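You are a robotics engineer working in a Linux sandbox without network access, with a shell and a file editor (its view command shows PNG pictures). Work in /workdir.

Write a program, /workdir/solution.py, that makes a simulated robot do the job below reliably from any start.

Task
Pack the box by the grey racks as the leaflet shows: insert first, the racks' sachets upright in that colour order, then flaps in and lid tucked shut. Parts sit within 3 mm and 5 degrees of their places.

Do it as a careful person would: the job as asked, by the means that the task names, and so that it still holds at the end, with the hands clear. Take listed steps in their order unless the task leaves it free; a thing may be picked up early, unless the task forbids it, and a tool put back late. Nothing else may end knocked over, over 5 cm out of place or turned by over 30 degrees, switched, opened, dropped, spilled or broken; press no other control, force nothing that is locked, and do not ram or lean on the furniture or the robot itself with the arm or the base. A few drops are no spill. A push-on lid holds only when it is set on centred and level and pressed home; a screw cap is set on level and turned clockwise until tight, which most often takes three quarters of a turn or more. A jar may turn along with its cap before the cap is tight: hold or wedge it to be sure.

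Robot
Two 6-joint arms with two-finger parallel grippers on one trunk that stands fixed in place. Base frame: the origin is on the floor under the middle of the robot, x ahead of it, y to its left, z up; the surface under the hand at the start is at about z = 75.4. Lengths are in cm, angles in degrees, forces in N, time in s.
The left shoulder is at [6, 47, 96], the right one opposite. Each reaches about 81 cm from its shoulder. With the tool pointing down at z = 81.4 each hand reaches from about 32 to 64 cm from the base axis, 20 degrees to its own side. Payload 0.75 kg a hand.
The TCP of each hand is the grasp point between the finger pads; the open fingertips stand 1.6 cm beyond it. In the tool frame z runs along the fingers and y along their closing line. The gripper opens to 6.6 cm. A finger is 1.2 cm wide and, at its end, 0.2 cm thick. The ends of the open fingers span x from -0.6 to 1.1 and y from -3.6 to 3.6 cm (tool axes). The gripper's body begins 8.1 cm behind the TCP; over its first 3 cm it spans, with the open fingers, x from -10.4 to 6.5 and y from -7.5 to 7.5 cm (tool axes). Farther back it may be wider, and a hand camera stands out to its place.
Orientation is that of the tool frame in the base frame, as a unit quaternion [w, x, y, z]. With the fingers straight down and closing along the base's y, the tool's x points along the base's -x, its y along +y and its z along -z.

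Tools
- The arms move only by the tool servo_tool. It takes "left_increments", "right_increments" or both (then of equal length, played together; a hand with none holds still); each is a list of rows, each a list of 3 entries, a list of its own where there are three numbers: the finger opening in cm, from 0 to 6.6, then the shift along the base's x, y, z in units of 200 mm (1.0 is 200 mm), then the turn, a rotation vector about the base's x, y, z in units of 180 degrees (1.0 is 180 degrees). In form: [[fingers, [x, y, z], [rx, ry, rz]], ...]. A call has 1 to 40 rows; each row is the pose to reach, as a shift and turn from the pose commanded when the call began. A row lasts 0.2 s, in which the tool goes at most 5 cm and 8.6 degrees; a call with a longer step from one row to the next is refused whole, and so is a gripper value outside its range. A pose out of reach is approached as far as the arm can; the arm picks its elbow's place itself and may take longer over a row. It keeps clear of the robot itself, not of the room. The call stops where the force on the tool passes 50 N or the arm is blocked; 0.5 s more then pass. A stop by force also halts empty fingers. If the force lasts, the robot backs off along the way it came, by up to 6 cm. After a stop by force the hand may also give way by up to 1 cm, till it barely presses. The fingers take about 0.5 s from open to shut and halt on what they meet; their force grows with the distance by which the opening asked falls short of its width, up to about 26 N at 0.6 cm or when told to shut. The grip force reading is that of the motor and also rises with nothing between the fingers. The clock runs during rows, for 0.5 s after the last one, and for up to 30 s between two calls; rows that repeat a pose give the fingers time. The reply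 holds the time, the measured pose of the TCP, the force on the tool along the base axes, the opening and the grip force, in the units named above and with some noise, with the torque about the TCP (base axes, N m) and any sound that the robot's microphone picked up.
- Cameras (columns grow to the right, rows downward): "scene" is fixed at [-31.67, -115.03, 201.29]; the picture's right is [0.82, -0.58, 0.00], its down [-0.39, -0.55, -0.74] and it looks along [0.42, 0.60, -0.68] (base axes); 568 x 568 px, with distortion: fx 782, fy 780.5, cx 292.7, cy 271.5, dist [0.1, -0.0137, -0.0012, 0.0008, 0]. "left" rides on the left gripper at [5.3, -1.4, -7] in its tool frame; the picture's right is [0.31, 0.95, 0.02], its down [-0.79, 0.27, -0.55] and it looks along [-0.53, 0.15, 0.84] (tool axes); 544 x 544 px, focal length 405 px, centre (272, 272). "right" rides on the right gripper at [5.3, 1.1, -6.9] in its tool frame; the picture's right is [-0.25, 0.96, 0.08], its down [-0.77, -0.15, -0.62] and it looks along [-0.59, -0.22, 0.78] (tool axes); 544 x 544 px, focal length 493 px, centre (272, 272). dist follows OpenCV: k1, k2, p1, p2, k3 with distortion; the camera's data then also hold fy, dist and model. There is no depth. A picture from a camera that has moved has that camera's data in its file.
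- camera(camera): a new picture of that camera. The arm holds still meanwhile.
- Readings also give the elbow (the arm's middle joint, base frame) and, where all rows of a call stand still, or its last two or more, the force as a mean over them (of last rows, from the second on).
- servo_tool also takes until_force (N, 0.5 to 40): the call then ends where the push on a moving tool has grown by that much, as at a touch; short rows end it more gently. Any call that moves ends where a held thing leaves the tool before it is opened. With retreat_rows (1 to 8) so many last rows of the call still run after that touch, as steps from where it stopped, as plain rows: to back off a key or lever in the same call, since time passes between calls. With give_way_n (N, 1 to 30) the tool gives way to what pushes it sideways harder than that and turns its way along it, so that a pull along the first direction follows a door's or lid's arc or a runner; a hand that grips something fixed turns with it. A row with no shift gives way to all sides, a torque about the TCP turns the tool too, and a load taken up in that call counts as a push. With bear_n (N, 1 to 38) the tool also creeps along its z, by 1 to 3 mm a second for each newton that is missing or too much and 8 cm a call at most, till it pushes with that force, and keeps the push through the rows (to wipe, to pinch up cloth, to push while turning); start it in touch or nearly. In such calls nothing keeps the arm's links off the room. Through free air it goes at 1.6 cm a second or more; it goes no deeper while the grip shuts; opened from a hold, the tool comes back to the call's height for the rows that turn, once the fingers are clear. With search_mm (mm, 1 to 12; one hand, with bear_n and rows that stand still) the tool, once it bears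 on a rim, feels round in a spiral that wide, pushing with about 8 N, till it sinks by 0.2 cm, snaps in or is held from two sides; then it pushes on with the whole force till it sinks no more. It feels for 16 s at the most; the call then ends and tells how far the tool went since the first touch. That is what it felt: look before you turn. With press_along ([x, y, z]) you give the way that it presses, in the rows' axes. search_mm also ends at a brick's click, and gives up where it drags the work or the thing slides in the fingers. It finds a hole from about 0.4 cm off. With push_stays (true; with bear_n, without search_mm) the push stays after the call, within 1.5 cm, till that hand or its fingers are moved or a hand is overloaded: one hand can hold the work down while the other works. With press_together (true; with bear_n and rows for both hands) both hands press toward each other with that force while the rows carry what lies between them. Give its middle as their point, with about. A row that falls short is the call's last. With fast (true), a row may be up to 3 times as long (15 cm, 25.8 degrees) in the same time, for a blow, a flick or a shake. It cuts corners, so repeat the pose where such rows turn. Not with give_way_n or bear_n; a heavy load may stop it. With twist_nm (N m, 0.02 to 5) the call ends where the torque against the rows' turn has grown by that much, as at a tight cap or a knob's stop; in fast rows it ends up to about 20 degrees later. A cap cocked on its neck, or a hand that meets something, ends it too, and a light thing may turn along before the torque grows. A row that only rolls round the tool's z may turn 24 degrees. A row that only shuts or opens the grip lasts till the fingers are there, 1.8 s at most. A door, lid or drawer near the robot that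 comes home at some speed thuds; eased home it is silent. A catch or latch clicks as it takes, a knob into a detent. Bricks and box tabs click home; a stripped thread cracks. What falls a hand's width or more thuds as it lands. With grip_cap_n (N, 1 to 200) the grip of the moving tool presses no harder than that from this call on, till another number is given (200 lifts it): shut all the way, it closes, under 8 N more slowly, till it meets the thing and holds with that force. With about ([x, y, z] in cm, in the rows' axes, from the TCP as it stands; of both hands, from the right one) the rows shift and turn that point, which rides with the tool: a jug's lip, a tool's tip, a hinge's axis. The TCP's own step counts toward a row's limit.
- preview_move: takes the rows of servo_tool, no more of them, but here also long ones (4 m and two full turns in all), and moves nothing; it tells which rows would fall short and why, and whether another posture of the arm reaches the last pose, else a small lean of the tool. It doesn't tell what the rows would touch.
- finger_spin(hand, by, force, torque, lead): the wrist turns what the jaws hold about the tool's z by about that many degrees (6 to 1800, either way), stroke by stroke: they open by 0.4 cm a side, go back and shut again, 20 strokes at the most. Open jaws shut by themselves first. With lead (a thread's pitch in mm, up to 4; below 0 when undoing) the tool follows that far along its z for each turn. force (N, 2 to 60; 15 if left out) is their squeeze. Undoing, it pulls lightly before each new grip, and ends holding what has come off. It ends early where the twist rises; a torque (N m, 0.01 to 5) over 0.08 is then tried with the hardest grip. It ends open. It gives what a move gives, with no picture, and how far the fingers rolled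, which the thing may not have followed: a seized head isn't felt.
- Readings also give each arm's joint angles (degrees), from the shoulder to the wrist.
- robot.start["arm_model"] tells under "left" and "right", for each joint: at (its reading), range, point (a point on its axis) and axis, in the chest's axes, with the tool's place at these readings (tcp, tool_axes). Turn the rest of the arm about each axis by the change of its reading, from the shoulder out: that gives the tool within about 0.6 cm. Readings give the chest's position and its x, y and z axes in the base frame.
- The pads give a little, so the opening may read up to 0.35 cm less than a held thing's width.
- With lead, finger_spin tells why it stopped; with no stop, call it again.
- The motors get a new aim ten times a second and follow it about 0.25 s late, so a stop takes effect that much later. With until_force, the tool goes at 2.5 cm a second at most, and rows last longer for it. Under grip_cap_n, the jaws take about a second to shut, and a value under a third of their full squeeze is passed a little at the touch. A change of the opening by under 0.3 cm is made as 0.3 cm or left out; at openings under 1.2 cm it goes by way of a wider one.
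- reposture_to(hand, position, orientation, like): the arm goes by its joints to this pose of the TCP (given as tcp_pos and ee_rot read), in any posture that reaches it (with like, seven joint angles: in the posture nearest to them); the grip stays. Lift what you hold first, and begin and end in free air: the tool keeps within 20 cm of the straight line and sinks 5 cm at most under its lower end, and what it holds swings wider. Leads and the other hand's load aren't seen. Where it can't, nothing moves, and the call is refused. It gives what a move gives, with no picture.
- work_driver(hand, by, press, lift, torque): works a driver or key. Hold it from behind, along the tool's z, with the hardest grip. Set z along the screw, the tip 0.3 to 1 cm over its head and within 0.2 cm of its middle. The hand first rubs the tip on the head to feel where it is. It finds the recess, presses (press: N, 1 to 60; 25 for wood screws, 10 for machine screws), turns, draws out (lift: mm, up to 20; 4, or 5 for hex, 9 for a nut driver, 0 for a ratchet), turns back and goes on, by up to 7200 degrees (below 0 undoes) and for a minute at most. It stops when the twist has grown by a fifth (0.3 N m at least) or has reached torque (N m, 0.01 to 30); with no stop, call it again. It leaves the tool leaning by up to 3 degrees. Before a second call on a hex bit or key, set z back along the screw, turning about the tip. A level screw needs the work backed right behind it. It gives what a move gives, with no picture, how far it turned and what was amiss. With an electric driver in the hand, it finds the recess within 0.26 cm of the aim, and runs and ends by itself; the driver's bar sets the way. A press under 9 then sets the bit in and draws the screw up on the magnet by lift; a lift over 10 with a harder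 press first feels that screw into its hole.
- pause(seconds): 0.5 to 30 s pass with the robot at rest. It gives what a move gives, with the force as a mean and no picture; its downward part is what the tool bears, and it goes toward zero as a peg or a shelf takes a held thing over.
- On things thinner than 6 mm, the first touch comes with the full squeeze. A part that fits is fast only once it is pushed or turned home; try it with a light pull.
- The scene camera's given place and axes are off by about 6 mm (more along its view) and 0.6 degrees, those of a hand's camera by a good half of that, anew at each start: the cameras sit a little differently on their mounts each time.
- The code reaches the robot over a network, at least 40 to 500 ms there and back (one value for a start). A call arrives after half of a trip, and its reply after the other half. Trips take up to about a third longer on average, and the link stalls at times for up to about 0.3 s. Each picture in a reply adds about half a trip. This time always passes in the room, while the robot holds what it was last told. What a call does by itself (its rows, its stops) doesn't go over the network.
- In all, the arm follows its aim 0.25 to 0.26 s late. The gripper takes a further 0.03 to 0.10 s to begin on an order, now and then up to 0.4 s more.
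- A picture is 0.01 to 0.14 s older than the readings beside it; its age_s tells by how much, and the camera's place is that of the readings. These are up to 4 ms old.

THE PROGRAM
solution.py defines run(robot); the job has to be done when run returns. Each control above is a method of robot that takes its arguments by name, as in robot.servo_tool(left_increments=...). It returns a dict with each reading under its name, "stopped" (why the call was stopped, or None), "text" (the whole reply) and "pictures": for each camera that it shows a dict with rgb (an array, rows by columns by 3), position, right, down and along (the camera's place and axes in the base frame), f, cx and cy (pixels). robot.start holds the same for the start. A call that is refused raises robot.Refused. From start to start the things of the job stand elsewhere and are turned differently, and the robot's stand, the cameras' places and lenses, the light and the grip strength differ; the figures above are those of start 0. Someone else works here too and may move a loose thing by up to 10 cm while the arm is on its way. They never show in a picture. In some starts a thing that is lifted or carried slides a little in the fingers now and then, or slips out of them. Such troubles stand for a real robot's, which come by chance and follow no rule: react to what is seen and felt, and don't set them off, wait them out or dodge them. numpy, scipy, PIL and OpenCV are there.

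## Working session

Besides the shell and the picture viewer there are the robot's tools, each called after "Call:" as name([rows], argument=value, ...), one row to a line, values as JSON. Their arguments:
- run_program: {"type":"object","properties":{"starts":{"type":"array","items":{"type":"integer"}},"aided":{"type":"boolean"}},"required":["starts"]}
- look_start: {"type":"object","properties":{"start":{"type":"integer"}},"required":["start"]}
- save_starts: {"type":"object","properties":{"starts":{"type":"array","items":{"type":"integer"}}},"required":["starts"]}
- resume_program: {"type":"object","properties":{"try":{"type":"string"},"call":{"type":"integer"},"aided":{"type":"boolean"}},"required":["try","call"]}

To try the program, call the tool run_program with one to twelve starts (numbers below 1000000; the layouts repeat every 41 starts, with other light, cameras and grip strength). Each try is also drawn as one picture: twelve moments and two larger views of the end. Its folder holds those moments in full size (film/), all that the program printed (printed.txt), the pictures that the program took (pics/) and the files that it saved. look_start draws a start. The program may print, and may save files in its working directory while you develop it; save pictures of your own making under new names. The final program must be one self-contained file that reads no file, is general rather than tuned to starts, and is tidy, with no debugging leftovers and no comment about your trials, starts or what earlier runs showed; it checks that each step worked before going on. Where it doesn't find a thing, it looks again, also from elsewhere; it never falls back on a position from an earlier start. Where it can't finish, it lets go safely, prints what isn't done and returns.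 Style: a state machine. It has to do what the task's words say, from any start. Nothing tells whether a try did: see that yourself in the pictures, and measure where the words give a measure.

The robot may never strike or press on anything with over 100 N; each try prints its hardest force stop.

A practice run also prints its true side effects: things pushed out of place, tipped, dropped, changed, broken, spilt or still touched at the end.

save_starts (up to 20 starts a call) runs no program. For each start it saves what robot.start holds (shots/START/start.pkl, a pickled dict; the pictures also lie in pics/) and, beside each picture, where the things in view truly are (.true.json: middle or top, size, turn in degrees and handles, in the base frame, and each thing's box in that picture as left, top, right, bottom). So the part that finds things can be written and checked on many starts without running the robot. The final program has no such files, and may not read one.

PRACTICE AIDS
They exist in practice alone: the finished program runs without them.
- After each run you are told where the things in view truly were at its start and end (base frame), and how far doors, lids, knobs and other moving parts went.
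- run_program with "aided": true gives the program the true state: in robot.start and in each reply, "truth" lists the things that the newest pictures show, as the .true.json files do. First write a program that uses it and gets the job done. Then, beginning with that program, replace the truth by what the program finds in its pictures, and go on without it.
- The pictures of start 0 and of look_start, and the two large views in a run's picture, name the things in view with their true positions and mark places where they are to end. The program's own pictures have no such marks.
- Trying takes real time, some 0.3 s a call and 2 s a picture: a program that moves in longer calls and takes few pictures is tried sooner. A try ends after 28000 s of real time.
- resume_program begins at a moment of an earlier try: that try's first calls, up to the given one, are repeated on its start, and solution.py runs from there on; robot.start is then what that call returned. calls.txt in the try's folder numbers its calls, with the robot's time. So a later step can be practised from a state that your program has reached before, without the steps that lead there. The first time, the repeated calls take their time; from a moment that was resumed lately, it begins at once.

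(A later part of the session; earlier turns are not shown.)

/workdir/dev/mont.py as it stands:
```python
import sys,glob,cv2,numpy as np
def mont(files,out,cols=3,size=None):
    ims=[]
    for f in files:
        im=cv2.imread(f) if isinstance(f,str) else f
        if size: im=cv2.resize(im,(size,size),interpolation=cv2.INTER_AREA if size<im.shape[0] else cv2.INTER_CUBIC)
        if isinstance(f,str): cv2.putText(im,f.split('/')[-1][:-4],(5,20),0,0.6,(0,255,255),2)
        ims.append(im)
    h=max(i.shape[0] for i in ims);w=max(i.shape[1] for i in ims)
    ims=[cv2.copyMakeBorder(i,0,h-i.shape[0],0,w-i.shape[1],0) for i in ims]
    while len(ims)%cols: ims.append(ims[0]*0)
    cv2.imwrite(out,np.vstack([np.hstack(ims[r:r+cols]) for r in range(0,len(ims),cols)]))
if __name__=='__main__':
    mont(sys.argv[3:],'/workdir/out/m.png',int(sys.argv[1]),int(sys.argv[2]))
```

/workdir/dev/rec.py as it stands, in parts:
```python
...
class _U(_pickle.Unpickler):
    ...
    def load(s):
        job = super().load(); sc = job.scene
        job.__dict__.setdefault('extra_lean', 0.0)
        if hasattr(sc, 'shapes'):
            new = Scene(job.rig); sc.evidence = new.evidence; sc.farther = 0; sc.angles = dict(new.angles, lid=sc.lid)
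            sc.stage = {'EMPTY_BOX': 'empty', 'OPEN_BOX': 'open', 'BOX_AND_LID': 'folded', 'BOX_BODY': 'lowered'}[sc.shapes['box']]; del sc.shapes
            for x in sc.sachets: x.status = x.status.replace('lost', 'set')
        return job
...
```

```bash
cd /workdir && cat src/70_job.py | head -520
```

```text
# ---------------------------------------------------------------- the job

GRIP_CAP = 9
SACHET_BITE, SACHET_HOVER, SACHET_CARRY = 1.35, 8.6, 10.3
SACHET_LEAN, RELEASE_OPENING = 2.4, 0.9
SACHET_STEPS = {"racked": "take_sachet", "held": "aim_sachet", "set": "check_sachet", "lost": "seek_sachet"}
TRIES = {"next": 99, "place": 99, "check": 12, "aim": 12, "recover": 10}    # by the first word of a state, else six
LID_ANGLES = np.r_[0:50, 50:152:2]


class Job:
    """The state machine. Each state is a method that gives the name of the next one."""

    def __init__(self, robot):
        self.rig = Rig(robot)
        self.world, self.scene = self.rig.world, Scene(self.rig)
        self.sachet = self.hand = self.grip = self.pitch = self.taken_at = self.left_at = self.slide = None
        self.trim = dict.fromkeys(HANDS, 0.05)    # each hand's aim along the slots, learnt from where its sachets land
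        self.extra_lean = 0.0    # sets how high on the finger the tuck flap's edge is caught, learnt from try to try
        self.visits = Counter()    # of each state since the last part was packed

    def insert_top(self):
        T = self.world.thing("insert")
        return pose((0, 0, wrap(yaw_of(T) + 25, 180) - 25), T[:3, 3] + (0, 0, RIB_TOP * self.world.scale))

    def seat(self, sachet):
        """The pose in which a sachet is to end: a hair toward the back, out of the tuck flap's way."""
        insert = self.scene.insert_in_box
        return self.scene.in_box(shift(0.015 + 0.4 * insert[0, 3], insert[1, 3]) @ box_seat(sachet.slot) @ rot_z(yaw_of(insert)))

    def packed(self):
        return [sachet for sachet in self.scene.sachets if sachet.status == "packed"]

    def held(self):
        return self.world.hand(self.hand) @ self.grip

    def take_up(self, hand, T, outline):
        self.hand, self.taken_at = hand, self.world.hand(hand)
        self.grip = inv(self.taken_at) @ T
        self.scene.loads[hand] = placed(self.grip, outline)

    def let_go(self, opening):
        self.left_at = self.held()
        self.rig.grip(self.hand, opening)
        self.grip, self.scene.loads[self.hand] = None, np.zeros((0, 4))

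    def free_hands(self):
        return HANDS if self.grip is None else (OTHER[self.hand],)

    def sight_box(self, picture):
        before, shape = self.scene.box, self.scene.spot("box", picture, 12)
        if not shape:
            raise Trouble("the box can't be seen")
        by, turn = gap(before, self.scene.box)
        if norm(by) > 2 or norm(turn) > 10:
            raise Trouble("the box has moved")
        return shape

    def survey(self):
        scene = self.scene = Scene(self.rig)
        self.rig.go_both({hand: [shift(27, SIDE[hand] * 21, 106) @ pointing(0, -8)] for hand in HANDS},
                         opening=6.6, grip_cap_n=GRIP_CAP)
        left = scene.find_rack("left", (39, 21))
        right = scene.find_rack("right", left - (0, 43, 0))
        order = scene.read_leaflet()
        first = scene.find("box", HANDS[::-1], (left + right) / 2 + (7, 0, 0))
        for hand in (first, OTHER[first]):
            scene.locate("box", hand, 26, -SIDE[hand] * 10, -8)
            scene.locate("box", hand, 27, -SIDE[hand] * 65, 22)
            scene.park(hand)
        scene.find("insert", ["left"], left + (14, 0, 0))
        sachets = scene.find_sachets("left") + scene.find_sachets("right")
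        for sachet, colour in zip(sachets, name_colours([sachet.hue for sachet in sachets], 2)):
            sachet.colour = colour
        if not all(same_colour(sachet.hue, HUES[sachet.colour]) for sachet in sachets):
            raise Trouble("the racks don't show two sachets of each colour")
        scene.sachets = sorted(sachets, key=lambda sachet: order.index(sachet.colour))
        for slot, sachet in enumerate(scene.sachets):
            sachet.slot = slot
        note(order, [s.colour[0] + s.hand[0] for s in scene.sachets])  #D
        return "place_box"

    def stages(self):
        """The moves that are still to be made: that of the insert, and those of the sachets."""
        scene = self.scene
        insert = [("left", self.insert_top(), shift(z=RIB_TOP))] * ("insert" in scene.known)
        sachets = [(sachet.hand, scene.top_of(sachet), scaled(box_seat(sachet.slot), self.world.scale))
                   for sachet in scene.sachets if sachet.status != "packed"]
        return [moves for moves in (insert, sachets) if moves]

    def place_box(self):
        """See whether there is a better place for the box. The more slides have been tried, the more it has to gain."""
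        scene, planner = self.scene, Planner(self.scene)
        gain = (1 if "insert" in scene.known else planner.SLIDE_COST) * 5 ** max(self.visits["slide_box"] - 1, 0)
        self.slide = planner.place_for(scene.box, self.stages(), self.free_hands(), gain)
        return "slide_box" if self.slide else "next_step"

    def slide_box(self):
        """Slide the box to where both hands reach it for the next stage of the work."""
        scene, planner, (hand, route) = self.scene, Planner(self.scene), self.slide
        note('  plan', hand, route[-1][:2, 3], float(yaw_of(route[-1])))  #D

        def grip(box, above=0.0):
            return planner.box_grip(box, hand, above)

        before = scene.box
        scene.park(OTHER[hand])
        if norm(gap(before, scene.locate("box", hand))[0]) > 1:
            raise Trouble("the box has moved")
        scene.travel(hand, grip(scene.box, 6), opening=6.6)
        self.sight_box(scene.look(hand))
        self.rig.move(hand, grip(scene.box, 4), opening=3)
        self.rig.settle(hand, grip(scene.box), (0.5, 0.35, 0.3))
        self.rig.grip(hand, 0, grip_cap_n=GRIP_CAP)
        self.rig.move(hand, *[moved(grip(T), (0, 0, 0.3)) for T in [scene.box] + route], speed=6)
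        self.rig.move(hand, grip(route[-1]), speed=4)
        self.rig.grip(hand, 3)
        self.rig.move(hand, grip(route[-1], 6))
        self.world.put("box", route[-1], 1)
        if norm(gap(route[-1], scene.locate("box", hand))[0]) > 2:
            raise Trouble("the box didn't come along")
        scene.park(hand)
        return "next_step"

    def next_step(self):
        scene = self.scene
        if scene.insert_in_box is None:
            return "set_insert" if self.grip is not None else "take_insert" if "insert" in scene.known else "check_insert"
        self.sachet = next((sachet for sachet in scene.sachets if sachet.status != "packed"), None)
        if self.sachet:
            return SACHET_STEPS[self.sachet.status]
        return "check_lid" if scene.stage == "lowered" else "check_flaps"

    def take_insert(self):
        """Grip the insert across its five middle ribs, no deeper than lets the fingers open between them."""
        scene, world, scale = self.scene, self.world, self.world.scale
        before = world.thing("insert")
        if norm(gap(before, scene.locate("insert", "left", 24, yaw_of(self.insert_top())))[0]) > 2:
            return "place_box"
        pitch, _ = Planner(scene).pitch_for("left", self.insert_top(), scene.in_box(shift(z=RIB_TOP)), scene.box)
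        span = (4 * RIB_PITCH + 0.55) * scale
        bite = RIB_TOP - RIB_FLANK + finger_depth(0.52, pitch)
        scene.travel("left", tips_at(self.insert_top() @ shift(-2.5), 0, pitch, -2.5), opening=span + 0.35)
        if not world.measure("insert", scene.look("left"), INSERT, 0.65, (12, 8, 5, 3, 2)):
            raise Trouble("the insert isn't under the hand")
        top = self.insert_top() @ shift(0.25)
        self.rig.move("left", *[tips_at(top, 0, pitch, depth) for depth in (-3.7, -2.2)], speed=4.5, rest=0)
        self.rig.settle("left", tips_at(top, 0, pitch, -0.9), (0.25, 0.12, 0.3))
        self.rig.settle("left", tips_at(top, 0, pitch, bite), (0.3, 0.25, 0.12))
        width = self.rig.grip("left", 0, grip_cap_n=GRIP_CAP)
        note('  width', float(width), float(span), 'pitch', pitch)  #D
        if abs(width - span) > 0.4:
            self.rig.grip("left", min(width + 0.3, 6.6))
            raise Trouble("the fingers missed the insert's ribs")
        self.take_up("left", self.insert_top() @ shift(z=-RIB_TOP * scale),
                     balls_at(lattice(np.linspace(-5, 5, 4), np.linspace(-6.8, 6.8, 5), 0)))
        scene.known.discard("insert")
        self.rig.lift("left", 10.5, speed=8)
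        return "set_insert"

    def watch(self, hand, T, tool, headings=(82, 70, 58, 46, 35), pitches=(32, 22)):
        """Turn a hand's camera on the pose T from the box's side, clear of the other hand at the pose tool."""
        avoid = [block(shift(*ball[:3]), (0, 0, -8), (0, 0, 3), ball[3] + 1) for ball in placed(tool, BODY_BALLS)]
        views = [(distance, yaw_of(self.scene.box) - SIDE[hand] * heading, pitch)
                 for heading in headings for pitch in pitches for distance in (26, 30)]
        self.scene.face(hand, T[:3, 3], views, avoid)

    def set_insert(self):
        scene, world = self.scene, self.world

        def holding(height, back=0.0):
            return scene.in_box(shift(back, 0, height)) @ inv(self.grip)

        self.watch("right", scene.in_box(shift(z=7.5)), holding(7.5))
        self.sight_box(scene.look("right"))
        scene.travel("left", holding(11))
        for height in (9.4, 7.7):
            self.rig.settle("left", holding(height), (0.3, 0.3, 0.4))
            for hand, doubt in (("left", spread(0.2, 0.15, 0.2, 1, 3, 1)), ("right", spread(0.15, 0.05, 0.15, 0.5, 1, 0.5))):
                picture = scene.look(hand)
                fit = fit_shape(picture, INSERT, world.view(picture, self.held()), doubt, (6, 4, 3, 2, 1.5))
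                note('  held', hand, float(fit.support), fit.change); mark(picture, fit.pose, INSERT)  #D
                rest = picture.without(apply(fit.pose, INSERT.points))
                if hand == "left":
                    scene.spot("box", rest)
                else:
                    self.sight_box(rest)
                if fit.support > 0.6:
                    self.grip = inv(world.hand("left")) @ world.unview(picture, fit.pose)
                elif hand == "left" and self.rig.arms[hand].squeezes:
                    return "return_insert"
                elif hand == "left":
                    raise Trouble("the insert isn't in the hand")
            compare(self, 'insert', self.held() @ shift(z=1.35))  #D
        self.rig.move("left", holding(8.8, 0.04), speed=6, rest=0)
        self.rig.settle("left", holding(7.2, 0.04), (0.1, 0.08, 0.3))
        self.rig.move("left", holding(5.7, 0.04), holding(4), holding(2.2), speed=4.5, rest=0)
        miss, _ = gap(holding(2.2), world.hand("left"))
        if norm(miss) > 0.9 or norm(self.rig.settle("left", holding(0.6), (0.13, 0.3, 0.3))) > 0.9:
            self.rig.lift("left", 9, speed=6)
            return "return_insert"
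        self.drop_insert()
        return "check_insert"

    def drop_insert(self):
        """Let the insert go, working the fingers until it no longer hangs on them by its ribs."""
        arm = self.rig.arms["left"]
        self.let_go(arm.width + 0.3)
        self.rig.lift("left", 1.2, speed=4.5, rest=0)
        for _ in range(5):
            if self.rig.grip("left", 6.6) > 6.45:
                break
            note('  WEDGED')  #D
            self.rig.grip("left", arm.width - 0.4)
        self.rig.lift("left", 8)

    def return_insert(self):
        """Set an insert that has turned in the fingers back on the table, to take it anew."""
        self.scene.park("right")
        self.scene.travel("left", moved(self.taken_at, (0, 0, 8)), speed=10)
        self.rig.go("left", moved(self.taken_at, (0, 0, 0.4)), speed=4)
        self.drop_insert()
        return "seek_insert"

    def check_insert(self):
        scene, world = self.scene, self.world
        scene.stage = "open"
        scene.face("left", scene.in_box(shift(z=4))[:3, 3],
                   [(distance, yaw_of(scene.box), pitch) for pitch in (-15, -8, 0, 8, 16) for distance in (24, 21, 19)])
        picture = scene.look("left")
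        world.loosen("box", 0.2)
        self.sight_box(picture)
        floor = world.view(picture, scene.in_box(shift(z=BOX_FLOOR)))
        fit = fit_shape(picture, RIBS, floor, spread(0.15, 0.15, 0.1, 0.5, 0.5, 1), (4, 3, 2, 1.2))
        note('  insert in box', float(fit.support), fit.change); mark(picture, fit.pose, RIBS)  #D
        compare(self, 'insert', world.unview(picture, fit.pose) @ shift(z=1.35))  #D
        if fit.support < 0.6:
            return "seek_insert"
        scene.insert_in_box = nudged(np.eye(4), fit.change * [1, 1, 0, 0, 0, 1])
        self.visits.clear()
        return "place_box"

    def seek_insert(self):
        """Look for a lost insert all along the way that it was carried."""
        self.scene.stage = "empty"
        part = (0.3, 0.8, -0.2)[(self.visits["seek_insert"] - 1) % 3]
        self.scene.find("insert", ["left"], self.taken_at[:3, 3] + part * gap(self.taken_at, self.left_at)[0])
        return "place_box"

    def sight_sachet(self, sachet, views, spans, least):
        """Look at a sachet in its rack until it is about where it was expected. Later tries allow for more glare."""
        scene, hand = self.scene, sachet.hand
        for _ in range(3):
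            top = scene.top_of(sachet)
            scene.face(hand, top[:3, 3] - (0, 0, 1), [(d, yaw_of(top) + heading, p) for d, heading, p in views])
            picture = scene.look(hand)
            expected = self.world.view(picture, top)
            T, quality = search_sachet(picture, sachet.hue, expected, spans)
            note('  sight', float(quality), difference(expected, T)); mark(picture, T)  #D
            if quality < least / min(self.visits["take_sachet"], 2.5):
                break
            sachet.sighting = Sighting(hand, picture.joints, T)
            if (np.abs(difference(expected, T)[:2]) < 0.7 * np.array(spans[:2]) + 0.1).all():
                return
        scene.find_in_rack(sachet)
        raise Trouble(f"the {sachet.colour} sachet isn't where it was")

    def take_sachet(self):
        scene, world, sachet, hand = self.scene, self.world, self.sachet, self.sachet.hand
        self.pitch, _ = Planner(scene).pitch_for(hand, scene.top_of(sachet), self.seat(sachet), scene.box)
        if norm(gap(world.hand(OTHER[hand]), scene.box)[0][:2]) < 14:
            scene.park(OTHER[hand])
        slants = [(d, SIDE[hand] * heading, 8) for heading in (-55, -40, 55) for d in (22, 26)]
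        self.sight_sachet(sachet, slants, (2.4, 1.5, 0, 0, 0, 8), 0.3)
        edgewise = [(d, -SIDE[hand] * 15, pitch) for d in (17, 21, 25) for pitch in (5, 15)]
        self.sight_sachet(sachet, edgewise, (0, 0.9, 0, 0, 0, 4), 0.15)
        top = scene.top_of(sachet)
        scene.travel(hand, tips_at(top, 0, self.pitch, -2.5), opening=1.7)
        self.rig.move(hand, tips_at(top, 0, self.pitch, -0.6), speed=5, rest=0)
        self.pinch_sachet(hand, top)
        return self.draw_out(hand, top)

    def pinch_sachet(self, hand, top):
        """Pinch a sachet below its thin seal, going deeper if the fingers find no thickness."""
        for bite in (SACHET_BITE, SACHET_BITE + 0.5):
            self.rig.settle(hand, tips_at(top, 0, self.pitch, bite), (0.4, 0.25, 0.15))
            width = self.rig.grip(hand, 0, grip_cap_n=GRIP_CAP)
            note('  pitch', self.pitch, 'width', float(width))  #D
            if self.rig.arms[hand].squeezes and width < 0.7:
                return
            if self.rig.grip(hand, width + RELEASE_OPENING) < width + 0.4:
                self.rig.grip(hand, 2.5)
        raise Trouble(f"the fingers missed the {self.sachet.colour} sachet")

    def draw_out(self, hand, top):
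        self.sachet.status = "held"
        self.take_up(hand, top, balls_at(lattice(np.linspace(-4.7, 4.7, 5), 0, [0, -3, -6]), 0.2))
        self.grip[1, 3] = 0
        self.rig.lift(hand, 3, speed=5, rest=0)
        self.rig.lift(hand, self.seat(self.sachet)[2, 3] + SACHET_CARRY - self.held()[2, 3], speed=12, rest=0)
        return "aim_sachet"

    def box_in(self, picture):
        """The box's pose as this one picture shows it."""
        shape, doubt = self.sight_box(picture), spread(0.1, 0.1, 0.08, 0.25, 0.25, 0.3)
        return fit_shape(picture, shape, self.world.view(picture, self.scene.box), doubt, (3, 2, 1.2)).pose

    def sight_held(self, cov):
        """See with the other hand where the sachet hangs over the box, given the doubt about that. Gives the fit."""
        scene, world, hue, picture = self.scene, self.world, self.sachet.hue, self.rig.look(OTHER[self.hand])
        T, quality = search_sachet(picture, hue, world.view(picture, self.held()), (2, 0, 1.2, 0, 12, 0))
        if quality < 0.15:
            raise Trouble(f"the {self.sachet.colour} sachet can't be seen in the hand")
        before = scene.box
        over_box = inv(before) @ self.held()
        expected = self.box_in(scene.past_other_hand(picture).without(apply(T, SACHET_BODY))) @ scaled(over_box, 1 / world.scale)
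        slip = difference(expected, T) * [1, 0, 1, 0, 1, 0]
        cov = cov + spread(*difference(before, scene.box)) + spread(*slip) * (norm(slip / [1, 1, 1, 9, 9, 9]) > 0.8)
        fit = fit_sachet(picture, hue, expected, cov + spread(0.03, 0.03, 0.03, 0.2, 0.2, 0.2), T)
        note('  held', float(quality), float(fit.support), fit.change); mark(picture, fit.pose, SACHET)  #D
        self.grip = inv(world.hand(self.hand)) @ scene.box @ nudged(over_box, fit.change)
        hang(self)  #D
        return fit

    def lean(self):
        """A sachet is set down leaning on the rib away from the others, as it would else topple farther."""
        return -SACHET_LEAN if self.sachet.slot == 9 else SACHET_LEAN

    def holding(self, height):
        """The tool pose that holds the sachet this far above its seat."""
        tall = SACHET_HEIGHT * self.world.scale
        foot = self.seat(self.sachet) @ shift(self.trim[self.hand], 0, height - tall) @ rot_x(self.lean())
        return self.rig.arms[self.hand].within_reach(foot @ shift(z=tall) @ inv(self.grip), foot[:3, 3], 0.45)

    def aim_sachet(self):
        """Measure the sachet over its slot from two sides, and anew if it hung far from where it was thought."""
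        hand, other, before = self.hand, OTHER[self.hand], self.grip
        middle = self.seat(self.sachet) @ shift(z=SACHET_HOVER - 5.5)
        self.watch(other, middle, self.holding(SACHET_HOVER), (48, 55, 40, 62), (27, 35))
        picture = self.scene.look(other)
        self.sight_box(picture.without(apply(self.world.view(picture, self.held()), SACHET_BODY)))
        self.scene.travel(hand, self.holding(SACHET_CARRY), speed=12)
        self.rig.settle(hand, self.holding(SACHET_HOVER), (0.6, 0.6, 0.5))
        about_pinch = np.eye(6)
        about_pinch[1, 3] = -np.radians(SACHET_BITE)
        first = self.sight_held(about_pinch @ spread(0.4, 0.2, 0.3, 5, 3, 5) @ about_pinch.T)
        self.watch(other, middle, self.holding(SACHET_HOVER))
        second = self.sight_held(first.cov)
        sure = min(first.support, second.support) > 0.65 and norm(second.change[3:]) < 3
        if (sure and norm(gap(before, self.grip)[0]) < 0.8) or self.visits["aim_sachet"] % 3 == 0:
            return "set_sachet"
        return "aim_sachet"

    def set_sachet(self):
        """Lower the sachet into its slot as far as the fingers have room."""
        hand = self.hand
        self.rig.move(hand, self.holding(SACHET_HOVER - 1.8), self.holding(4.6), speed=5, rest=0)
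        self.rig.settle(hand, self.holding(3.1), (0.25, 0.12, 0.3))
        hang(self)  #D
        side = 1 if self.sachet.slot < 5 else -1
        overlap = self.rim_overlap(self.holding(0), side)
        lift = 0.05 + min(2 * overlap, 0.25)
        goal = moved(self.holding(lift), -side * np.clip(overlap - 0.125, 0, 0.3) * self.scene.box[:3, 1])
        if overlap: note('  overlap', float(overlap))  #D
        miss = self.rig.settle(hand, goal, (0.09, 0.15, 0.22), hop=1.5 - lift)
        trace(self, 'low')  #D
        if norm(miss) > 0.7:
            self.rig.lift(hand, SACHET_HOVER, speed=6)
            return "aim_sachet"
        return "release_sachet"

    def rim_overlap(self, tool, side):
        """How far an opened finger would stand beyond the rim of the box's side wall, with the tool at this pose."""
        _, ys, zs = apply(inv(self.scene.box) @ tool, (FINGER_BACK + (0, 0.25, 0)) * (1, side, 1)).T / self.world.scale
        return max(np.interp(BOX_Z, zs, side * ys) - (BOX_Y - 0.12), 0)

    def release_sachet(self):
        """Let go, then shut the fingers just above the seat: they take the sachet again if it hasn't sunk in."""
        hand, grip = self.hand, self.grip
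        self.let_go(RELEASE_OPENING)
        self.sachet.status = "set"
        lowest = apply(self.world.hand(hand), FINGERTIPS + lattice([-0.85, 0.85], 0, 0))[:, 2].min()
        self.rig.lift(hand, self.seat(self.sachet)[2, 3] + 1.3 - lowest, speed=6, rest=0)
        self.rig.grip(hand, 0)
        trace(self, 'test')  #D
        if self.rig.arms[hand].squeezes:
            return self.draw_out(hand, self.world.hand(hand) @ grip)
        self.rig.lift(hand, 4, opening=1.8, rest=0)
        return "check_sachet"

    def look_into_box(self, headings, pitches):
        """A close picture of the sachets' tops, and the box's pose in it."""
        scene = self.scene
        views = [(distance, yaw_of(scene.box) - SIDE[self.hand] * heading, pitch)
                 for heading in headings for pitch in pitches for distance in (18, 21)]
        scene.face(self.hand, self.seat(self.sachet)[:3, 3], views)
        picture = scene.look(self.hand)
        return picture, self.box_in(picture)

    def sight_ribs(self, picture, box):
        """Follow the insert, which has a little play in the box."""
        scene = self.scene
        bodies = [apply(box @ box_seat(slot), SACHET_BODY) for slot in range(self.sachet.slot + 1)]
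        fit = fit_shape(picture.without(*bodies), RIBS, box @ scene.insert_in_box @ shift(z=BOX_FLOOR),
                        spread(0.08, 0.12, 0.02, 0.1, 0.1, 0.5), (4, 3, 2, 1.2))
        note('  ribs', float(fit.support), fit.count, fit.change)  #D
        if fit.support > 0.7:
            scene.insert_in_box = nudged(scene.insert_in_box, fit.change * [1, 1, 0, 0, 0, 1])

    def check_sachet(self):
        """Measure from above and from the side where the sachet's top edge has come to rest."""
        scene, sachet = self.scene, self.sachet
        self.world.loosen("box", 0.25 if sachet.slot in (0, 9) else 0.1)
        picture, box = self.look_into_box([0], range(-15, 50, 10))
        self.sight_ribs(picture, box)
        seat = scaled(inv(scene.box) @ self.seat(sachet), 1 / self.world.scale)
        across, edge = top_edge(picture, sachet.hue, box @ seat)
        mark(picture, box @ seat @ shift(y=across), _TOP)  #D
        views = [self.look_into_box((90, 72, 55), range(0, 45, 10))]
        picture = scene.look(OTHER[self.hand])
        with suppress(Trouble):
            views.append((picture, self.box_in(picture)))
        views = [(picture, sachet.hue, box @ seat @ shift(y=across)) for picture, box in views]
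        border = max(search_sachet(*view, (0, 0, 0.2, 0, 0, 0))[1] for view in views)
        shifts = [side_edges(*view) for view in views]
        note('  ENDS', (shifts + [None])[:2], 'B', np.array([search_sachet(*view, (0, 0, 0.2, 0, 0, 0))[1] for view in views]))  #D
        seen = [(x, weight) for x, weight in zip([0] + shifts, (0.3, 1, 3)) if x is not None]
        sachet.offset = np.average([x for x, _ in seen], weights=[weight for _, weight in seen]), across
        top_note(self, sachet, edge, border)  #D
        beside = across < -0.72
        unclear = edge < 0.15 or across > 0.45    # that far over, it may be its neighbour's edge
        if edge + border < 0.15 or (unclear and (beside or sachet.status == "lost")):
            return "seek_sachet"
        if not beside:
            self.trim[self.hand] -= 0.35 * np.clip(sachet.offset[0], -0.25, 0.25)
        if beside or (abs(sachet.offset[0]) > 0.16 + 0.03 * sachet.retaken and sachet.retaken < 3):
            return "retake_sachet"
        sachet.status = "packed"
        self.visits.clear()
        return "place_box"

    def retake_sachet(self):
        """Take a sachet that stands wrongly in the box by its top edge."""
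        scene, sachet, hand = self.scene, self.sachet, self.hand
        sachet.retaken += 1
        top = self.seat(sachet) @ shift(*sachet.offset)
        self.pitch, _ = Planner(scene).pitch_for(hand, top, top, scene.box)
        scene.travel(hand, tips_at(top, 0, self.pitch, -5), opening=RELEASE_OPENING)
        self.rig.move(hand, tips_at(top, 0, self.pitch, -2.6), speed=5)
        self.rig.settle(hand, tips_at(top, 0, self.pitch, -1.0), (0.3, 0.12, 0.3))
        self.pinch_sachet(hand, top)
        return self.draw_out(hand, top)

    def seek_sachet(self):
        """A lost sachet that isn't back in its rack may have dropped into its slot."""
        if not self.scene.find_in_rack(self.sachet):
            return "check_sachet"
        self.sachet.status = "racked"
        return "take_sachet"

    def push(self, hand, *poses, speed=2.5, touching=True, **how):
        """Move in touch with the box, going on where the robot takes a card that springs away for a lost load."""
        for _ in range(4):
            if not self.rig.go(hand, *poses, speed=speed, touching=touching, **how):
                tell(self, hand)  #D
                return
            here = self.world.hand(hand)
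            poses = poses[np.argmin([norm(gap(here, T)[0]) for T in poses]):]
        raise Trouble(f"the {hand} hand can't get on")

    def flap_is_in(self, picture, side):
        """Whether a flap's outline shows inside the box. Less proof is asked once it has been folded again and again."""
        box = self.world.view(picture, self.scene.box)
        support = max(edge_support(picture, Shape(flap_parts(side, angle)[0], step=0.2), box) for angle in range(25, 55, 3))
        note('  flaps', side, float(support))  #D
        return support > 0.71 - 0.1 * max(self.visits["fold_flaps"] - 3, 0)

    def check_flaps(self):
        scene = self.scene
        scene.park("right")
        scene.locate("box", "left", 26, yaw_of(scene.box), 0)
        sachets(self)  #D
        if scene.stage == "open":
            return "fold_flaps"
        picture = scene.look("left")
        doubtful = [side for side in SIDE.values() if not self.flap_is_in(picture, side)]
        if doubtful:
            scene.park("left")
            scene.locate("box", "right", 29, yaw_of(scene.box), 0)
            picture = scene.look("right")
            scene.park("right")
        return "lower_lid" if all(self.flap_is_in(picture, side) for side in doubtful) else "fold_flaps"

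    def fold_flaps(self):
        """Fold one flap after the other, while the other hand keeps the box from sliding away."""
        scene, closing = self.scene, Closing(self.scene.box, self.world.scale)
        for hand, z in (("left", 5.9), ("right", 7.3)):
            self.rig.grip(hand, 0)
            scene.travel(hand, closing.flap(hand, 10.3, 11), closing.flap(hand, 10.1, z))
        scene.stage = "folded"
        self.push("left", closing.flap("left", 7.9, 5.9), touching=False)
        for hand in ("right", "left"):
            self.push(hand, *closing.flap_sweep(hand))
        for hand in HANDS:
            self.push(hand, closing.flap(hand, 5.7, 9), closing.flap(hand, 9, 13), speed=6)
        return "check_flaps"

    def lower_lid(self):
        """Draw the lid forward while both flaps are held in, then crease its hinge."""
        scene, closing = self.scene, Closing(self.scene.box, self.world.scale)
        behind = max(scene.angles["lid"], LID_OPEN) + 12
        scene.travel("left", moved(closing.hook(behind, y=12), (0, 0, 3)), opening=6.6)
        self.rig.grip("right", 0)
        scene.travel("right", closing.flap("right", 7.5, 11))
        self.push("right", *closing.flap_sweep("right")[1:])
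        scene.stage, scene.angles["lid"] = "lowered", 70
        self.push("left", *map(closing.hook, (behind, 127, 100)), closing.hook(82, 6.5), closing.drawing(6.6, 27, 8.6), speed=6)
        for opening, lean, z in ((6.6, 27, 6.7), (5.8, 33, 6.7), (5, 36, 6.7), (4, 35, 6.6), (4, 35, 6.1)):
```

```bash
cd /workdir && sed -n 520,728p src/70_job.py
```

```text
        for opening, lean, z in ((6.6, 27, 6.7), (5.8, 33, 6.7), (5, 36, 6.7), (4, 35, 6.6), (4, 35, 6.1)):
            self.push("left", closing.drawing(opening, lean, z), opening=opening)
        self.push("right", closing.flap("right", 5.7, 7.5), closing.flap("right", 10, 8.5), closing.over_lid(11, 16),
                  closing.over_lid(4.5, 16), closing.over_lid(4.5, 12.3), speed=6)
        self.push("left", closing.drawing(4, 35, 7.3), closing.drawing(4, 35, 8, 10), speed=4)
        self.push("left", closing.drawing(4, 5, 14, 17), speed=16)
        self.push("right", closing.over_lid(4.5, 7.7), speed=4)
        self.push("right", closing.over_lid(4.5, 14), speed=6)
        scene.angles["lid"] = 30
        return "check_lid"

    def sight_lid(self, heading, pitch):
        """For each of LID_ANGLES, how well one view bears out the lid, and a tuck flap that sticks out from it."""
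        scene = self.scene
        views = [(distance, yaw_of(scene.box) + heading - less, pitch) for less in (0, 15, 30) for distance in (26, 23, 30)]
        scene.face("right", scene.in_box(shift(-1, 0, 7))[:3, 3], views)
        picture = scene.look("right")
        self.world.loosen("box", 0.4)
        self.sight_box(picture)
        box = self.world.view(picture, scene.box)
        return [(edge_support(picture, Shape(lid_parts(angle, TUCK_OPEN)[0][:3]), box),
                 max(edge_support(picture, Shape(lid_parts(angle, bend)[0][3:]), box) for bend in range(31, 44, 3)))
                for angle in LID_ANGLES]

    def check_lid(self):
        """Measure the lid's angle. The rim of an open box looks much like a shut lid, so a wide angle counts for more."""
        scene = self.scene
        scene.park("left")
        support, out = np.mean([self.sight_lid(30, 15), self.sight_lid(75, 30)], axis=0).T
        best = np.argmax(support + 0.5 * np.maximum(out, 0.55) + 0.12 * (LID_ANGLES > 50))
        note('  lid', LID_ANGLES[best], float(support[best]), 'out', float(out[best])); truly(self); sachets(self)  #D
        if support[best] < 0.47:
            raise Trouble("the lid can't be made out")
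        lid = scene.angles["lid"] = LID_ANGLES[best]
        if lid <= 12 and out[best] <= 0.62:
            return "press_lid" if lid > 1 or not self.visits["press_lid"] else "finish"
        if lid < 15 and self.visits["raise_lid"] <= self.visits["tuck_lid"]:
            return "raise_lid"
        return "lower_lid" if lid > 50 else "tuck_lid"

    def raise_lid(self):
        """Raise a lid that lies too low for its tuck flap to be bent in."""
        under, lid = Closing(self.scene.box, self.world.scale).under_flap, self.scene.angles["lid"]
        self.scene.travel("right", under(lid, 2.5, 7), opening=6.6)
        self.rig.settle("right", under(lid, 2.5), (0.6, 0.8, 0.3))
        self.push("right", *map(under, np.linspace(lid, 56, 7)))
        self.push("right", under(40, 1.5), under(30, 4), under(30, 4, 5), speed=5)
        self.scene.angles["lid"] = 30
        return "check_lid"

    def finger_ends(self, box):
        """Where the right hand's near and far fingers end, in the nominal lengths and the axes of this box."""
        ends = lattice(0.76, self.rig.arms["right"].width * np.array([0.5, -0.5]), 1.6)
        return apply(inv(box) @ self.world.hand("right"), ends) / self.world.scale

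    def sight_held_lid(self, last):
        """The box's pose, not far from the last one, and the angle of its lid, which lies against the right fingers."""
        scene, world, picture = self.scene, self.world, self.scene.look("right")
        (near, far), fits = self.finger_ends(scene.box), []
        for x in np.arange(-2, 1.6, 0.25):
            radius, _, height = far - LID_HINGE - (x, 0, 0)
            lid = shift(x) @ lid_pose(np.degrees(np.arctan2(height, -radius)))
            beyond, _, below = -apply(inv(lid), near) - (LID_LENGTH, 0, 0)
            shape = lid_shape(np.clip(np.degrees(np.arctan2(below, beyond)), TUCK_OPEN, 110))
            expected = world.view(picture, scene.in_box(lid))
            fits.append(fit_shape(picture, shape, expected, spread(0.3, 0.5, 0.15, 1, 1, 2), (12, 8, 5, 3, 2)))
        hinge = world.view(picture, last @ shift(*LID_HINGE * world.scale))
        fit = max(fits, key=lambda fit: fit.support - 0.1 * abs(fit.change[0]) - 0.12 * abs(difference(hinge, fit.pose)[0]))
        lid = world.unview(picture, fit.pose)
        box = pose((0, 0, yaw_of(lid)), lid[:3, 3]) @ shift(*-LID_HINGE * world.scale)
        note('  UNDER', np.array([f.support for f in fits]), float(fit.support), difference(scene.box, box)[[0, 2, 5]], 'near', self.finger_ends(box)[0], 'angle', float(turn_of(inv(box) @ lid)[1]), 'W', self.rig.arms["right"].width); mark(picture, fit.pose, lid_shape(100)); truly(self)  #D
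        return box, turn_of(inv(box) @ lid)[1]

    def tuck_lid(self):
        """With a backstop behind the box, bend the tuck flap by its edge, then lead it in by its face."""
        scene, world, closing = self.scene, self.world, Closing(self.scene.box, self.world.scale)
        yaw = Planner(scene).backstop_yaw(scene.box)
        wide = TUCK_OPENING + 1
        scene.travel("right", closing.astride(-7, 15, 6, wide, aside=4), opening=wide)
        self.rig.grip("left", 0)
        scene.travel("left", closing.backstop(yaw, 2, 6, 5))
        self.rig.move("left", closing.backstop(yaw, 1.8, 0, 1.5), speed=8)
        self.rig.settle("left", closing.backstop(yaw, 1.6), (0.6, 0.4, 0.25))
        self.push("left", closing.backstop(yaw, -0.7))
        self.push("right", *[closing.astride(-8.9, z, 6, wide) for z in (11, 8.4)], speed=5, touching=False)
        box, angle = self.lead_in(self.bend_flap(*self.sight_held_lid(scene.box @ shift(-0.5))))
        astride, opening = Closing(box, world.scale).astride, self.rig.arms["right"].opening
        if angle < 11.5:
            self.push("right", astride(-5.4, 6.9, 2, opening), astride(-5.6, 6.8, -4, opening))
        else:
            opening = self.rig.grip("right", 6.6)
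        self.push("right", *[astride(x, z, 10, opening) for x, z in ((-5.6, 9.5), (-8.3, 10.5), (-8.3, 15))], speed=4)
        self.push("left", closing.backstop(yaw, 1.5), closing.backstop(yaw, 2, 10, 5), speed=6)
        return "check_lid"

    def bend_flap(self, box, angle):
        """Catch the tuck flap's edge from below with the near finger and bend the flap down. Gives the box's pose."""
        astride, backstop = Closing(box, self.world.scale).astride, self.world.hand("left")
        edge = LID_HINGE[2] + np.sin(np.radians([angle, angle - 42])) @ (LID_LENGTH, TUCK_LENGTH)
        z = np.clip(edge - 0.35, 7, 7.8)
        lean = min(12.5 * (8.55 - z), 15) + self.extra_lean
        self.rig.grip("right", TUCK_OPENING)
        self.rig.settle("right", astride(-6.8, z, lean), (0.4, 0.25, 0.2))
        tell(self, 'right')  #D
        self.push("right", astride(-6.1, z, lean), astride(-5.6, 7.65, 13), astride(-5, 7.6, 13), touching=False)
        self.push("left", backstop)
        self.push("right", astride(TUCK_AIM + 0.15, 7.6, 13), astride(TUCK_AIM, 7.4, 7), touching=False)
        return box

    def lead_in(self, box):
        """Steer the bent flap between wall and sachets; the grip makes the fine steps. Gives the last sighting."""
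        arm, aim, (box, angle) = self.rig.arms["right"], TUCK_AIM, self.sight_held_lid(box)
        self.extra_lean = np.clip(self.extra_lean + 0.2 * np.clip(15 - angle, -10, 10), -3.5, 3.5)
        for _ in range(15):
            astride, (x, _, z) = Closing(box, self.world.scale).astride, self.finger_ends(box)[0]
            crease = apply(lid_pose(angle), [-LID_LENGTH, 0, 0])[0]
            miss, lowered_from = x - np.clip(x, aim, max(aim, crease - 0.2)), 90
            opening = arm.opening + np.copysign(max(1.4 * abs(miss), 0.31), miss) * (abs(miss) > 0.115)
            jammed = (angle > 22.5 and arm.grip_force > 5) or opening > 6.4
            if angle < 8.4 or jammed or difference(self.scene.box, box)[0] < -2:
                break
            if opening < TUCK_OPENING - 0.75:
                self.push("right", *[astride(aim + 0.1, 7.7, 13)] * bool(miss < -0.3), astride(aim, 7.4, 7),
                          touching=False, opening=TUCK_OPENING)
            elif opening != arm.opening:
                self.rig.grip("right", opening)
            else:
                lowered_from, lower = angle, 7.35 if z > 7.6 else 7 if z > 7.25 else 6.7
                lean = 6 - 3 * max(arm.width - TUCK_OPENING - 0.3, 0)
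                self.push("right", astride(aim - 0.05 + 0.15 * (angle > 18), lower, lean, arm.width), touching=False)
            box, angle = self.sight_held_lid(box)
            if lowered_from - 0.5 < angle < 11.5:    # the flap's edge stands on the rim
                aim = min(aim + 0.06, TUCK_AIM + 0.15)
        return box, angle

    def press_lid(self):
        closing = Closing(self.scene.box, self.world.scale)
        self.scene.travel("right", closing.astride(-4.1, 11, 0, 2), opening=2)
        self.push("right", closing.astride(-4.1, 8.5, 0, 2), closing.astride(-4.1, 5.8, 0, 2))
        self.push("right", closing.astride(-4.1, 11, 0, 2), speed=6)
        return "check_lid"

    def finish(self):
        for hand in HANDS:
            self.scene.park(hand)
        print("The box is packed and shut.")
        return "done"

    def raise_hands(self):
        for hand, arm in self.rig.arms.items():
            if hand in self.free_hands() and arm.squeezes:
                self.rig.grip(hand, min(arm.width + 1.5, 6.6))
            here = self.world.hand(hand)
            self.rig.go(hand, moved(here, (0, 0, max(self.world.table + 16 - here[2, 3], 0))), speed=6)

    def recover(self):
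        """Get the hands clear, and find out what they still hold and where the box stands."""
        scene = self.scene
        if not scene.sachets:
            return "survey"
        if self.grip is not None and not self.rig.arms[self.hand].squeezes:
            self.let_go(self.rig.arms[self.hand].width)
            if self.sachet:
                self.sachet.status = "lost"
        self.raise_hands()
        hand = max(self.free_hands(), key=lambda hand: SIDE[hand] * scene.box[1, 3])
        scene.park(OTHER[hand])
        self.world.loosen("box", 0.3)
        scene.locate("box", hand)
        scene.park(hand)
        return "place_box" if scene.stage in ("empty", "open") else "next_step"

    def put_back(self):
        if self.grip is not None:
            self.scene.park(OTHER[self.hand])
            self.scene.travel(self.hand, moved(self.taken_at, (0, 0, 8)), speed=10)
            self.rig.go(self.hand, moved(self.taken_at, (0, 0, 0.3)), speed=4)
            self.let_go(min(self.rig.arms[self.hand].width + 0.7, 6.6))

    def give_up(self):
        scene = self.scene
        for step in (self.put_back, self.raise_hands):
            try:
                step()
            except (Trouble, self.rig.robot.Refused) as trouble:
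                print(f"{step.__name__}: {trouble}")
        undone = ["the insert isn't in the box"] * (scene.insert_in_box is None)
        undone += [f"{10 - len(self.packed())} of 10 sachets aren't packed"] * (len(self.packed()) < 10)
        print("Not done:", "; ".join(undone + ["the lid isn't tucked shut"]) + ".")
        return "done"

    def run(self, state="survey"):
        while state != "done":
            snapshot(self, state)  #D
            self.visits[state] += 1
            self.scene.farther = 2 * (self.visits["recover"] % 3)
            if self.visits[state] > TRIES.get(state.split("_")[0], 6):
                state = "give_up"
            try:
                state = getattr(self, state)()
            except (Trouble, self.rig.robot.Refused) as trouble:
                print(f"{state}: {trouble}")
                note('TROUBLE', trouble)  #D
                state = "recover"
        snapshot(self, state)  #D


def run(robot):
    Job(robot).run()
```

```bash
cd /workdir && grep -n "" runs/067_start247/notes.txt | awk -F: '{print}' | sed -n '/ 455 \|^[0-9]*:45[0-9]/,$p' | head -70 | cut -c1-230; cat dev/show.py
```

```text
# show.py run cols size call... : hand pictures of the given calls, turned upright
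import sys,pickle,glob,cv2,numpy as np
sys.path.insert(0,'/workdir/dev')
from mont import mont
d=sorted(glob.glob('/workdir/runs/'+sys.argv[1]+'*'))[0]
L=pickle.load(open(d+'/log.pkl','rb'));ims=[]
for c in sys.argv[4:]:
    c=int(c)
    while not L[c][2].get('pictures'): c+=1
    for n,p in L[c][2]['pictures'].items():
        im=np.ascontiguousarray(np.asarray(p['rgb'],np.uint8)[...,::-1])
        for j,m in enumerate(L[c][2].get('marks',[])):
            for u in m: cv2.circle(im,tuple(np.rint(u*8).astype(int).tolist()),7,[(0,255,0),(255,255,0),(255,0,255)][j%3],-1,cv2.LINE_AA,3)
        if n!='scene': im=np.ascontiguousarray(im[::-1,::-1])
        cv2.putText(im,f'{c} {n}',(5,25),0,0.8,(0,255,255),2);ims.append(im)
mont(ims,'/workdir/out/m.png',int(sys.argv[2]),int(sys.argv[3]))
```

```bash
cd /workdir && ls runs/067_start247; grep -n "set_sachet" runs/067_start247/notes.txt | tail -3; L=$(grep -n "aim_sachet" runs/067_start247/notes.txt | tail -1 | cut -d: -f1); sed -n "$((L-2)),$((L+50))p" runs/067_start247/notes.txt | cut -c1-230
```

```text
calls.txt
film
film.png
log.pkl
notes.txt
pics
printed.txt
snaps.pkl
solution.py
388:[413 644s] == set_sachet 8 right
417:[441 686s] == set_sachet 8 right
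450:[472 735s] == set_sachet 9 right
[462 718s]   settle r 0 [-0.11 -0.08  0.01]
[463 721s]   pitch 20 width 0.20
[465 724s] == aim_sachet 9 right
[467 727s]   measure box left 0.88 362 [ 0.08  0.01  0.01 -0.15  0.1   0.12] -> [44.74  0.   11.35] z 75.45 k 1.005
[469 732s]   settle r 0 [0.02 0.17 0.03]
[470 732s]   measure box left 0.85 318 [ 0.04 -0.02 -0.01 -0.09  0.05  0.02] -> [44.75  0.   11.35] z 75.44 k 1.005
[470 732s]   held 0.64 0.82 [-0.08  0.04 -0.16 -2.81  0.08  0.9 ]
[470 732s]   HANG [ 0.09 -0.    0.04] bot [-0.3 -0.1] top [-0.1  -0.02]
[472 735s]   measure box left 0.90 197 [ 0.06 -0.03  0.02 -0.01 -0.01  0.18] -> [44.75 -0.   11.38] z 75.45 k 1.005
[472 735s]   held 0.70 0.83 [ 0.06 -0.09 -0.02  0.   -0.35  0.41]
[472 735s]   HANG [-0.02  0.04  0.09] bot [-0.24  0.  ] top [-0.03 -0.03]
[472 735s] == set_sachet 9 right
[474 738s]   settle r 0 [-0.07 -0.09 -0.16]
[474 738s]   HANG [-0.66  1.65  0.34] bot [0.53 0.82] top [1.64 2.2 ]
[475 739s]   settle r 0 [ 0.07 -0.02  0.38]
[476 741s]   settle r 1 [0.05 0.03 0.09]
[476 741s]   TRACE low ctl [0.51 0.28 0.13] roll 0 true [] prev [0.23  nan] [45.7, -2.3, 78.4] -82.00 0
[476 741s] == release_sachet 9 right
[478 744s]   RELIFT 3.20 0.74
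[480 746s]   TRACE test ctl [0.44 0.13 2.89] roll -0 true [] prev [0.03  nan] [45.5, -2.1, 78.4] -82.00 0
[481 747s] == check_sachet 9 right
[483 749s]   HINGE right 128
[483 749s]   measure box right FAIL -> [44.75 -0.   11.38] z 75.45 k 1.005
[483 749s]   measure box right 0.74 149 [ 0.79  0.49  0.03  0.15 -0.11 -3.2 ] -> [45.33  0.54  8.3 ] z 75.45 k 1.005
[483 749s]   ribs 0.79 35 [ 0.   -0.11 -0.    0.01 -0.    0.06]
[485 754s]   measure box right FAIL -> [45.33  0.54  8.3 ] z 75.45 k 1.005
[485 754s]   measure box right FAIL -> [45.33  0.54  8.3 ] z 75.45 k 1.005
[485 754s]   search box 0.74
[485 754s]   measure box right FAIL -> [45.33  0.54  8.3 ] z 75.45 k 1.005
[485 754s]   measure box right 0.80 259 [ 0.02  0.01  0.02 -0.26  0.21 -0.05] -> [45.74 -1.71  8.02] z 75.45 k 1.005
[485 754s] TROUBLE the box has moved
[485 754s] == recover 9 right
[490 764s]   HINGE right 120
[490 764s]   measure box right 0.86 387 [ 0.05 -0.06 -0.04 -0.02 -0.01 -0.17] -> [45.8  -1.75  7.86] z 75.46 k 1.005
[491 768s] == place_box 9 right
[491 768s] == check_sachet 9 right
[493 772s]   measure box right 0.88 186 [ 0.    0.02 -0.02 -0.13 -0.13  0.02] -> [45.78 -1.72  7.88] z 75.46 k 1.005
[493 772s]   ribs 0.74 30 [ 0.01  0.13 -0.    0.01  0.   -0.07]
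[495 776s]   measure box right 0.87 284 [-0.06 -0.04 -0.02  0.17  0.07  0.14] -> [45.76 -1.75  7.94] z 75.46 k 1.005
[496 776s]   measure box left FAIL -> [45.76 -1.75  7.94] z 75.46 k 1.005
[496 776s]   measure box left FAIL -> [45.76 -1.75  7.94] z 75.46 k 1.005
[496 776s]   search box 0.41
[496 776s]   ENDS [None, None] B [0.11]
[496 776s]   TOP 9 [ 0.   -0.08] q [0.21 0.11] true [nan nan nan nan] ins [0.16 0.06]
[496 776s] == place_box 9 right
[496 776s] == check_flaps
[499 784s]   measure box left 0.87 356 [-0.08  0.06 -0.    0.    0.11  0.12] -> [45.74 -1.73  7.99] z 75.45 k 1.005
[499 784s]   SACHETS 0(0.01 -0.02 nan) 1(-0.07 -0.04 nan) 2(0.15 -0.11 nan) 3(-0.02 -0.02 nan) 4(0.10 -0.07 3) 5(-0.07 0.02 7) 6(0.06 0.06 9) 7(-0.09 0.25 11) 8(-0.20 0.03 nan) ins [-0.18  0.13  1.52]
[499 784s] == fold_flaps
[504 805s]   TELL l [-2.44  8.55  5.75] lid 115.40 b 38.00 w 0.00 G 19.70 lean 15 [45.5, -2.2, 78.4] -82.00 0  flaps 109.80 118.00
[505 809s] TEXT heard: thud
[505 809s]   TELL r [-2.77 -5.77  6.96] lid 115.40 b 38.00 w 0.05 G 0.50 lean -123 [45.8, -1.8, 78.4] -82.00 0 thud flaps 102.10 -0.00
[506 813s] TEXT heard: thud
```

```bash
cd /workdir && python3 dev/show.py 067_start247 3 520 466 470 478 483 493 495
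```

```text
(no output)
```

View /workdir/out/m.png

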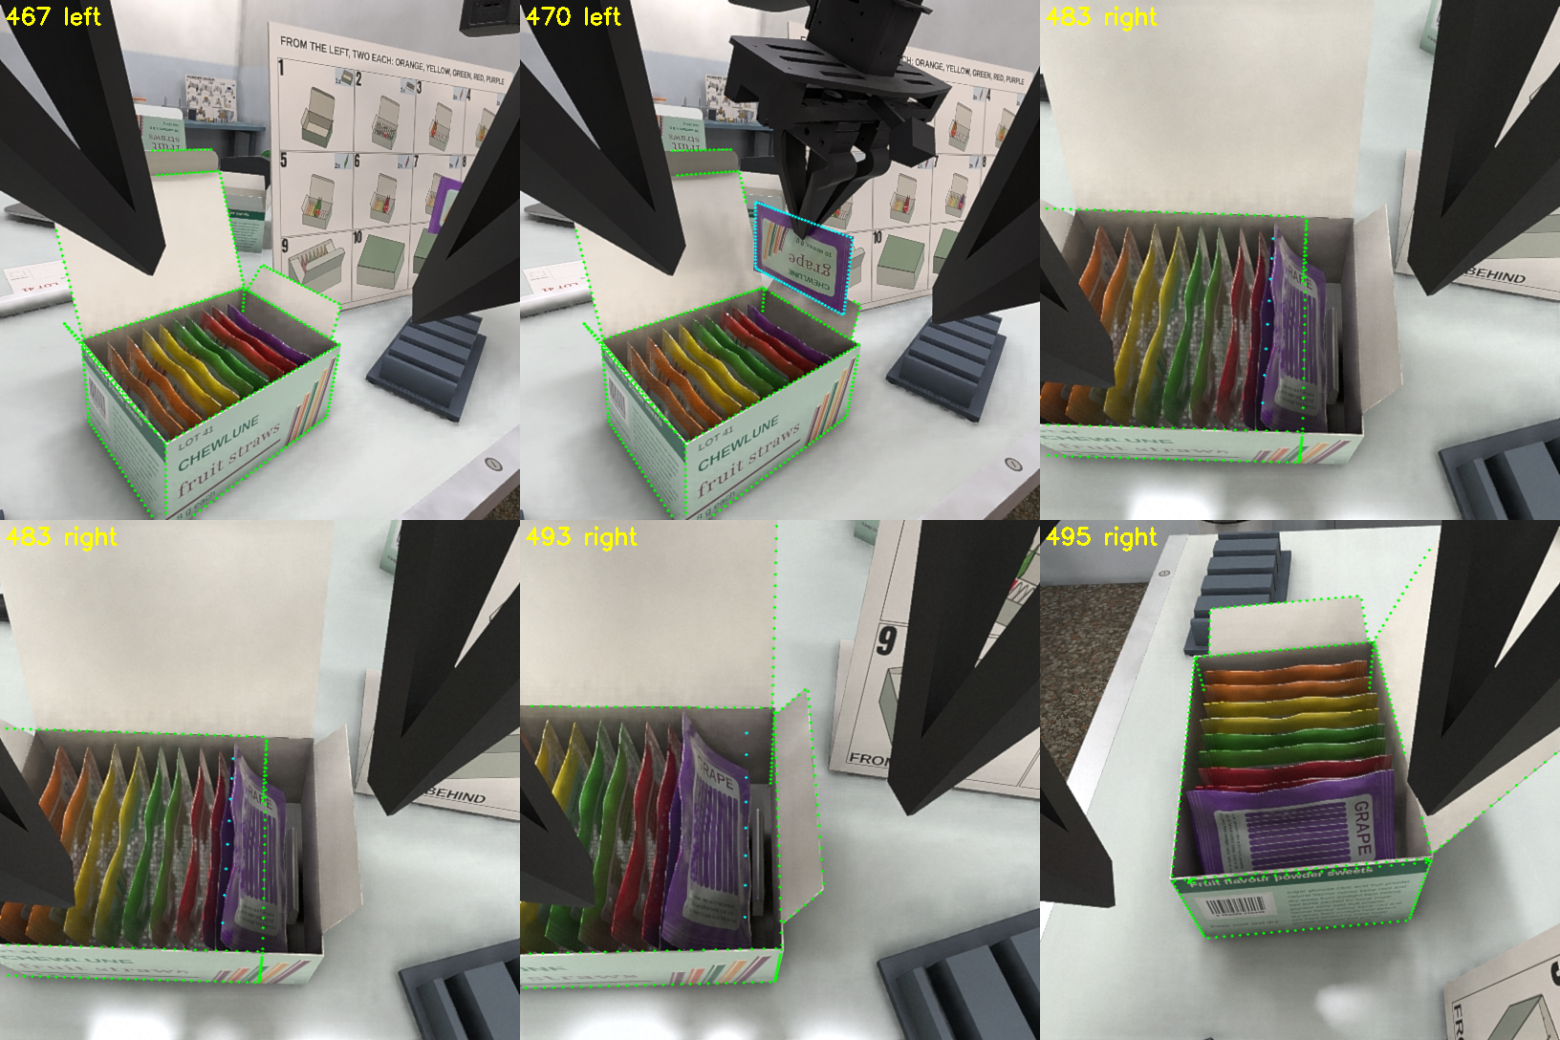

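```bash
cd /workdir && cat > /tmp/t.py <<'E'
import pickle,numpy as np
L=pickle.load(open('runs/067_start247/log.pkl','rb'))
for c in range(470,486):
    r=L[c][2]
    tr=r.get('truth') or []
    b=[t for t in tr if 'box' in str(t.get('name',''))]
    print(c,L[c][0],r.get('time_s'),r.get('right_wrist_force'),r.get('stopped'),[(t.get('name'),t.get('middle'),t.get('turn')) for t in b][:1] )
print(L[472][2]['truth'][0])
E
python3 /tmp/t.py
```

```text
470 camera None None None [('variety box', None, None)]
471 servo_tool 734.7 [16.2, 21.8, -0.8] None [('variety box', None, None)]
472 camera None None None [('variety box', None, None)]
473 servo_tool 736.6 [2.4, 4.3, 6.3] None [('variety box', None, None)]
474 servo_tool 738.0 [3.5, 4.8, 5.2] None [('variety box', None, None)]
475 servo_tool 739.4 [4.0, 5.0, 7.0] None [('variety box', None, None)]
476 servo_tool 741.0 [2.9, 4.6, 7.9] None [('variety box', None, None)]
477 servo_tool 742.4 [3.5, 4.8, 6.3] None [('variety box', None, None)]
478 servo_tool 743.9 [0.1, -0.3, -8.0] None [('variety box', None, None)]
479 servo_tool 744.7 [-0.6, -3.1, -9.0] None [('variety box', None, None)]
480 servo_tool 746.1 [0.3, 0.4, -8.9] None [('variety box', None, None)]
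481 servo_tool 747.1 [-0.7, -2.7, -8.4] None [('variety box', None, None)]
482 servo_tool 749.4 [-22.7, -23.2, -6.8] None [('variety box', None, None)]
483 camera None None None [('variety box', None, None)]
484 servo_tool 753.6 [2.1, 2.4, 5.5] None [('variety box', None, None)]
485 camera None None None [('variety box', None, None)]
{'name': 'variety box', 'centre': [44.5, -0.4, 78.4], 'size': [14.1, 10.5, 6.7], 'yaw': -79.0, 'tilt': 0, 'foot_top_z': [75.1, 81.7]}
```

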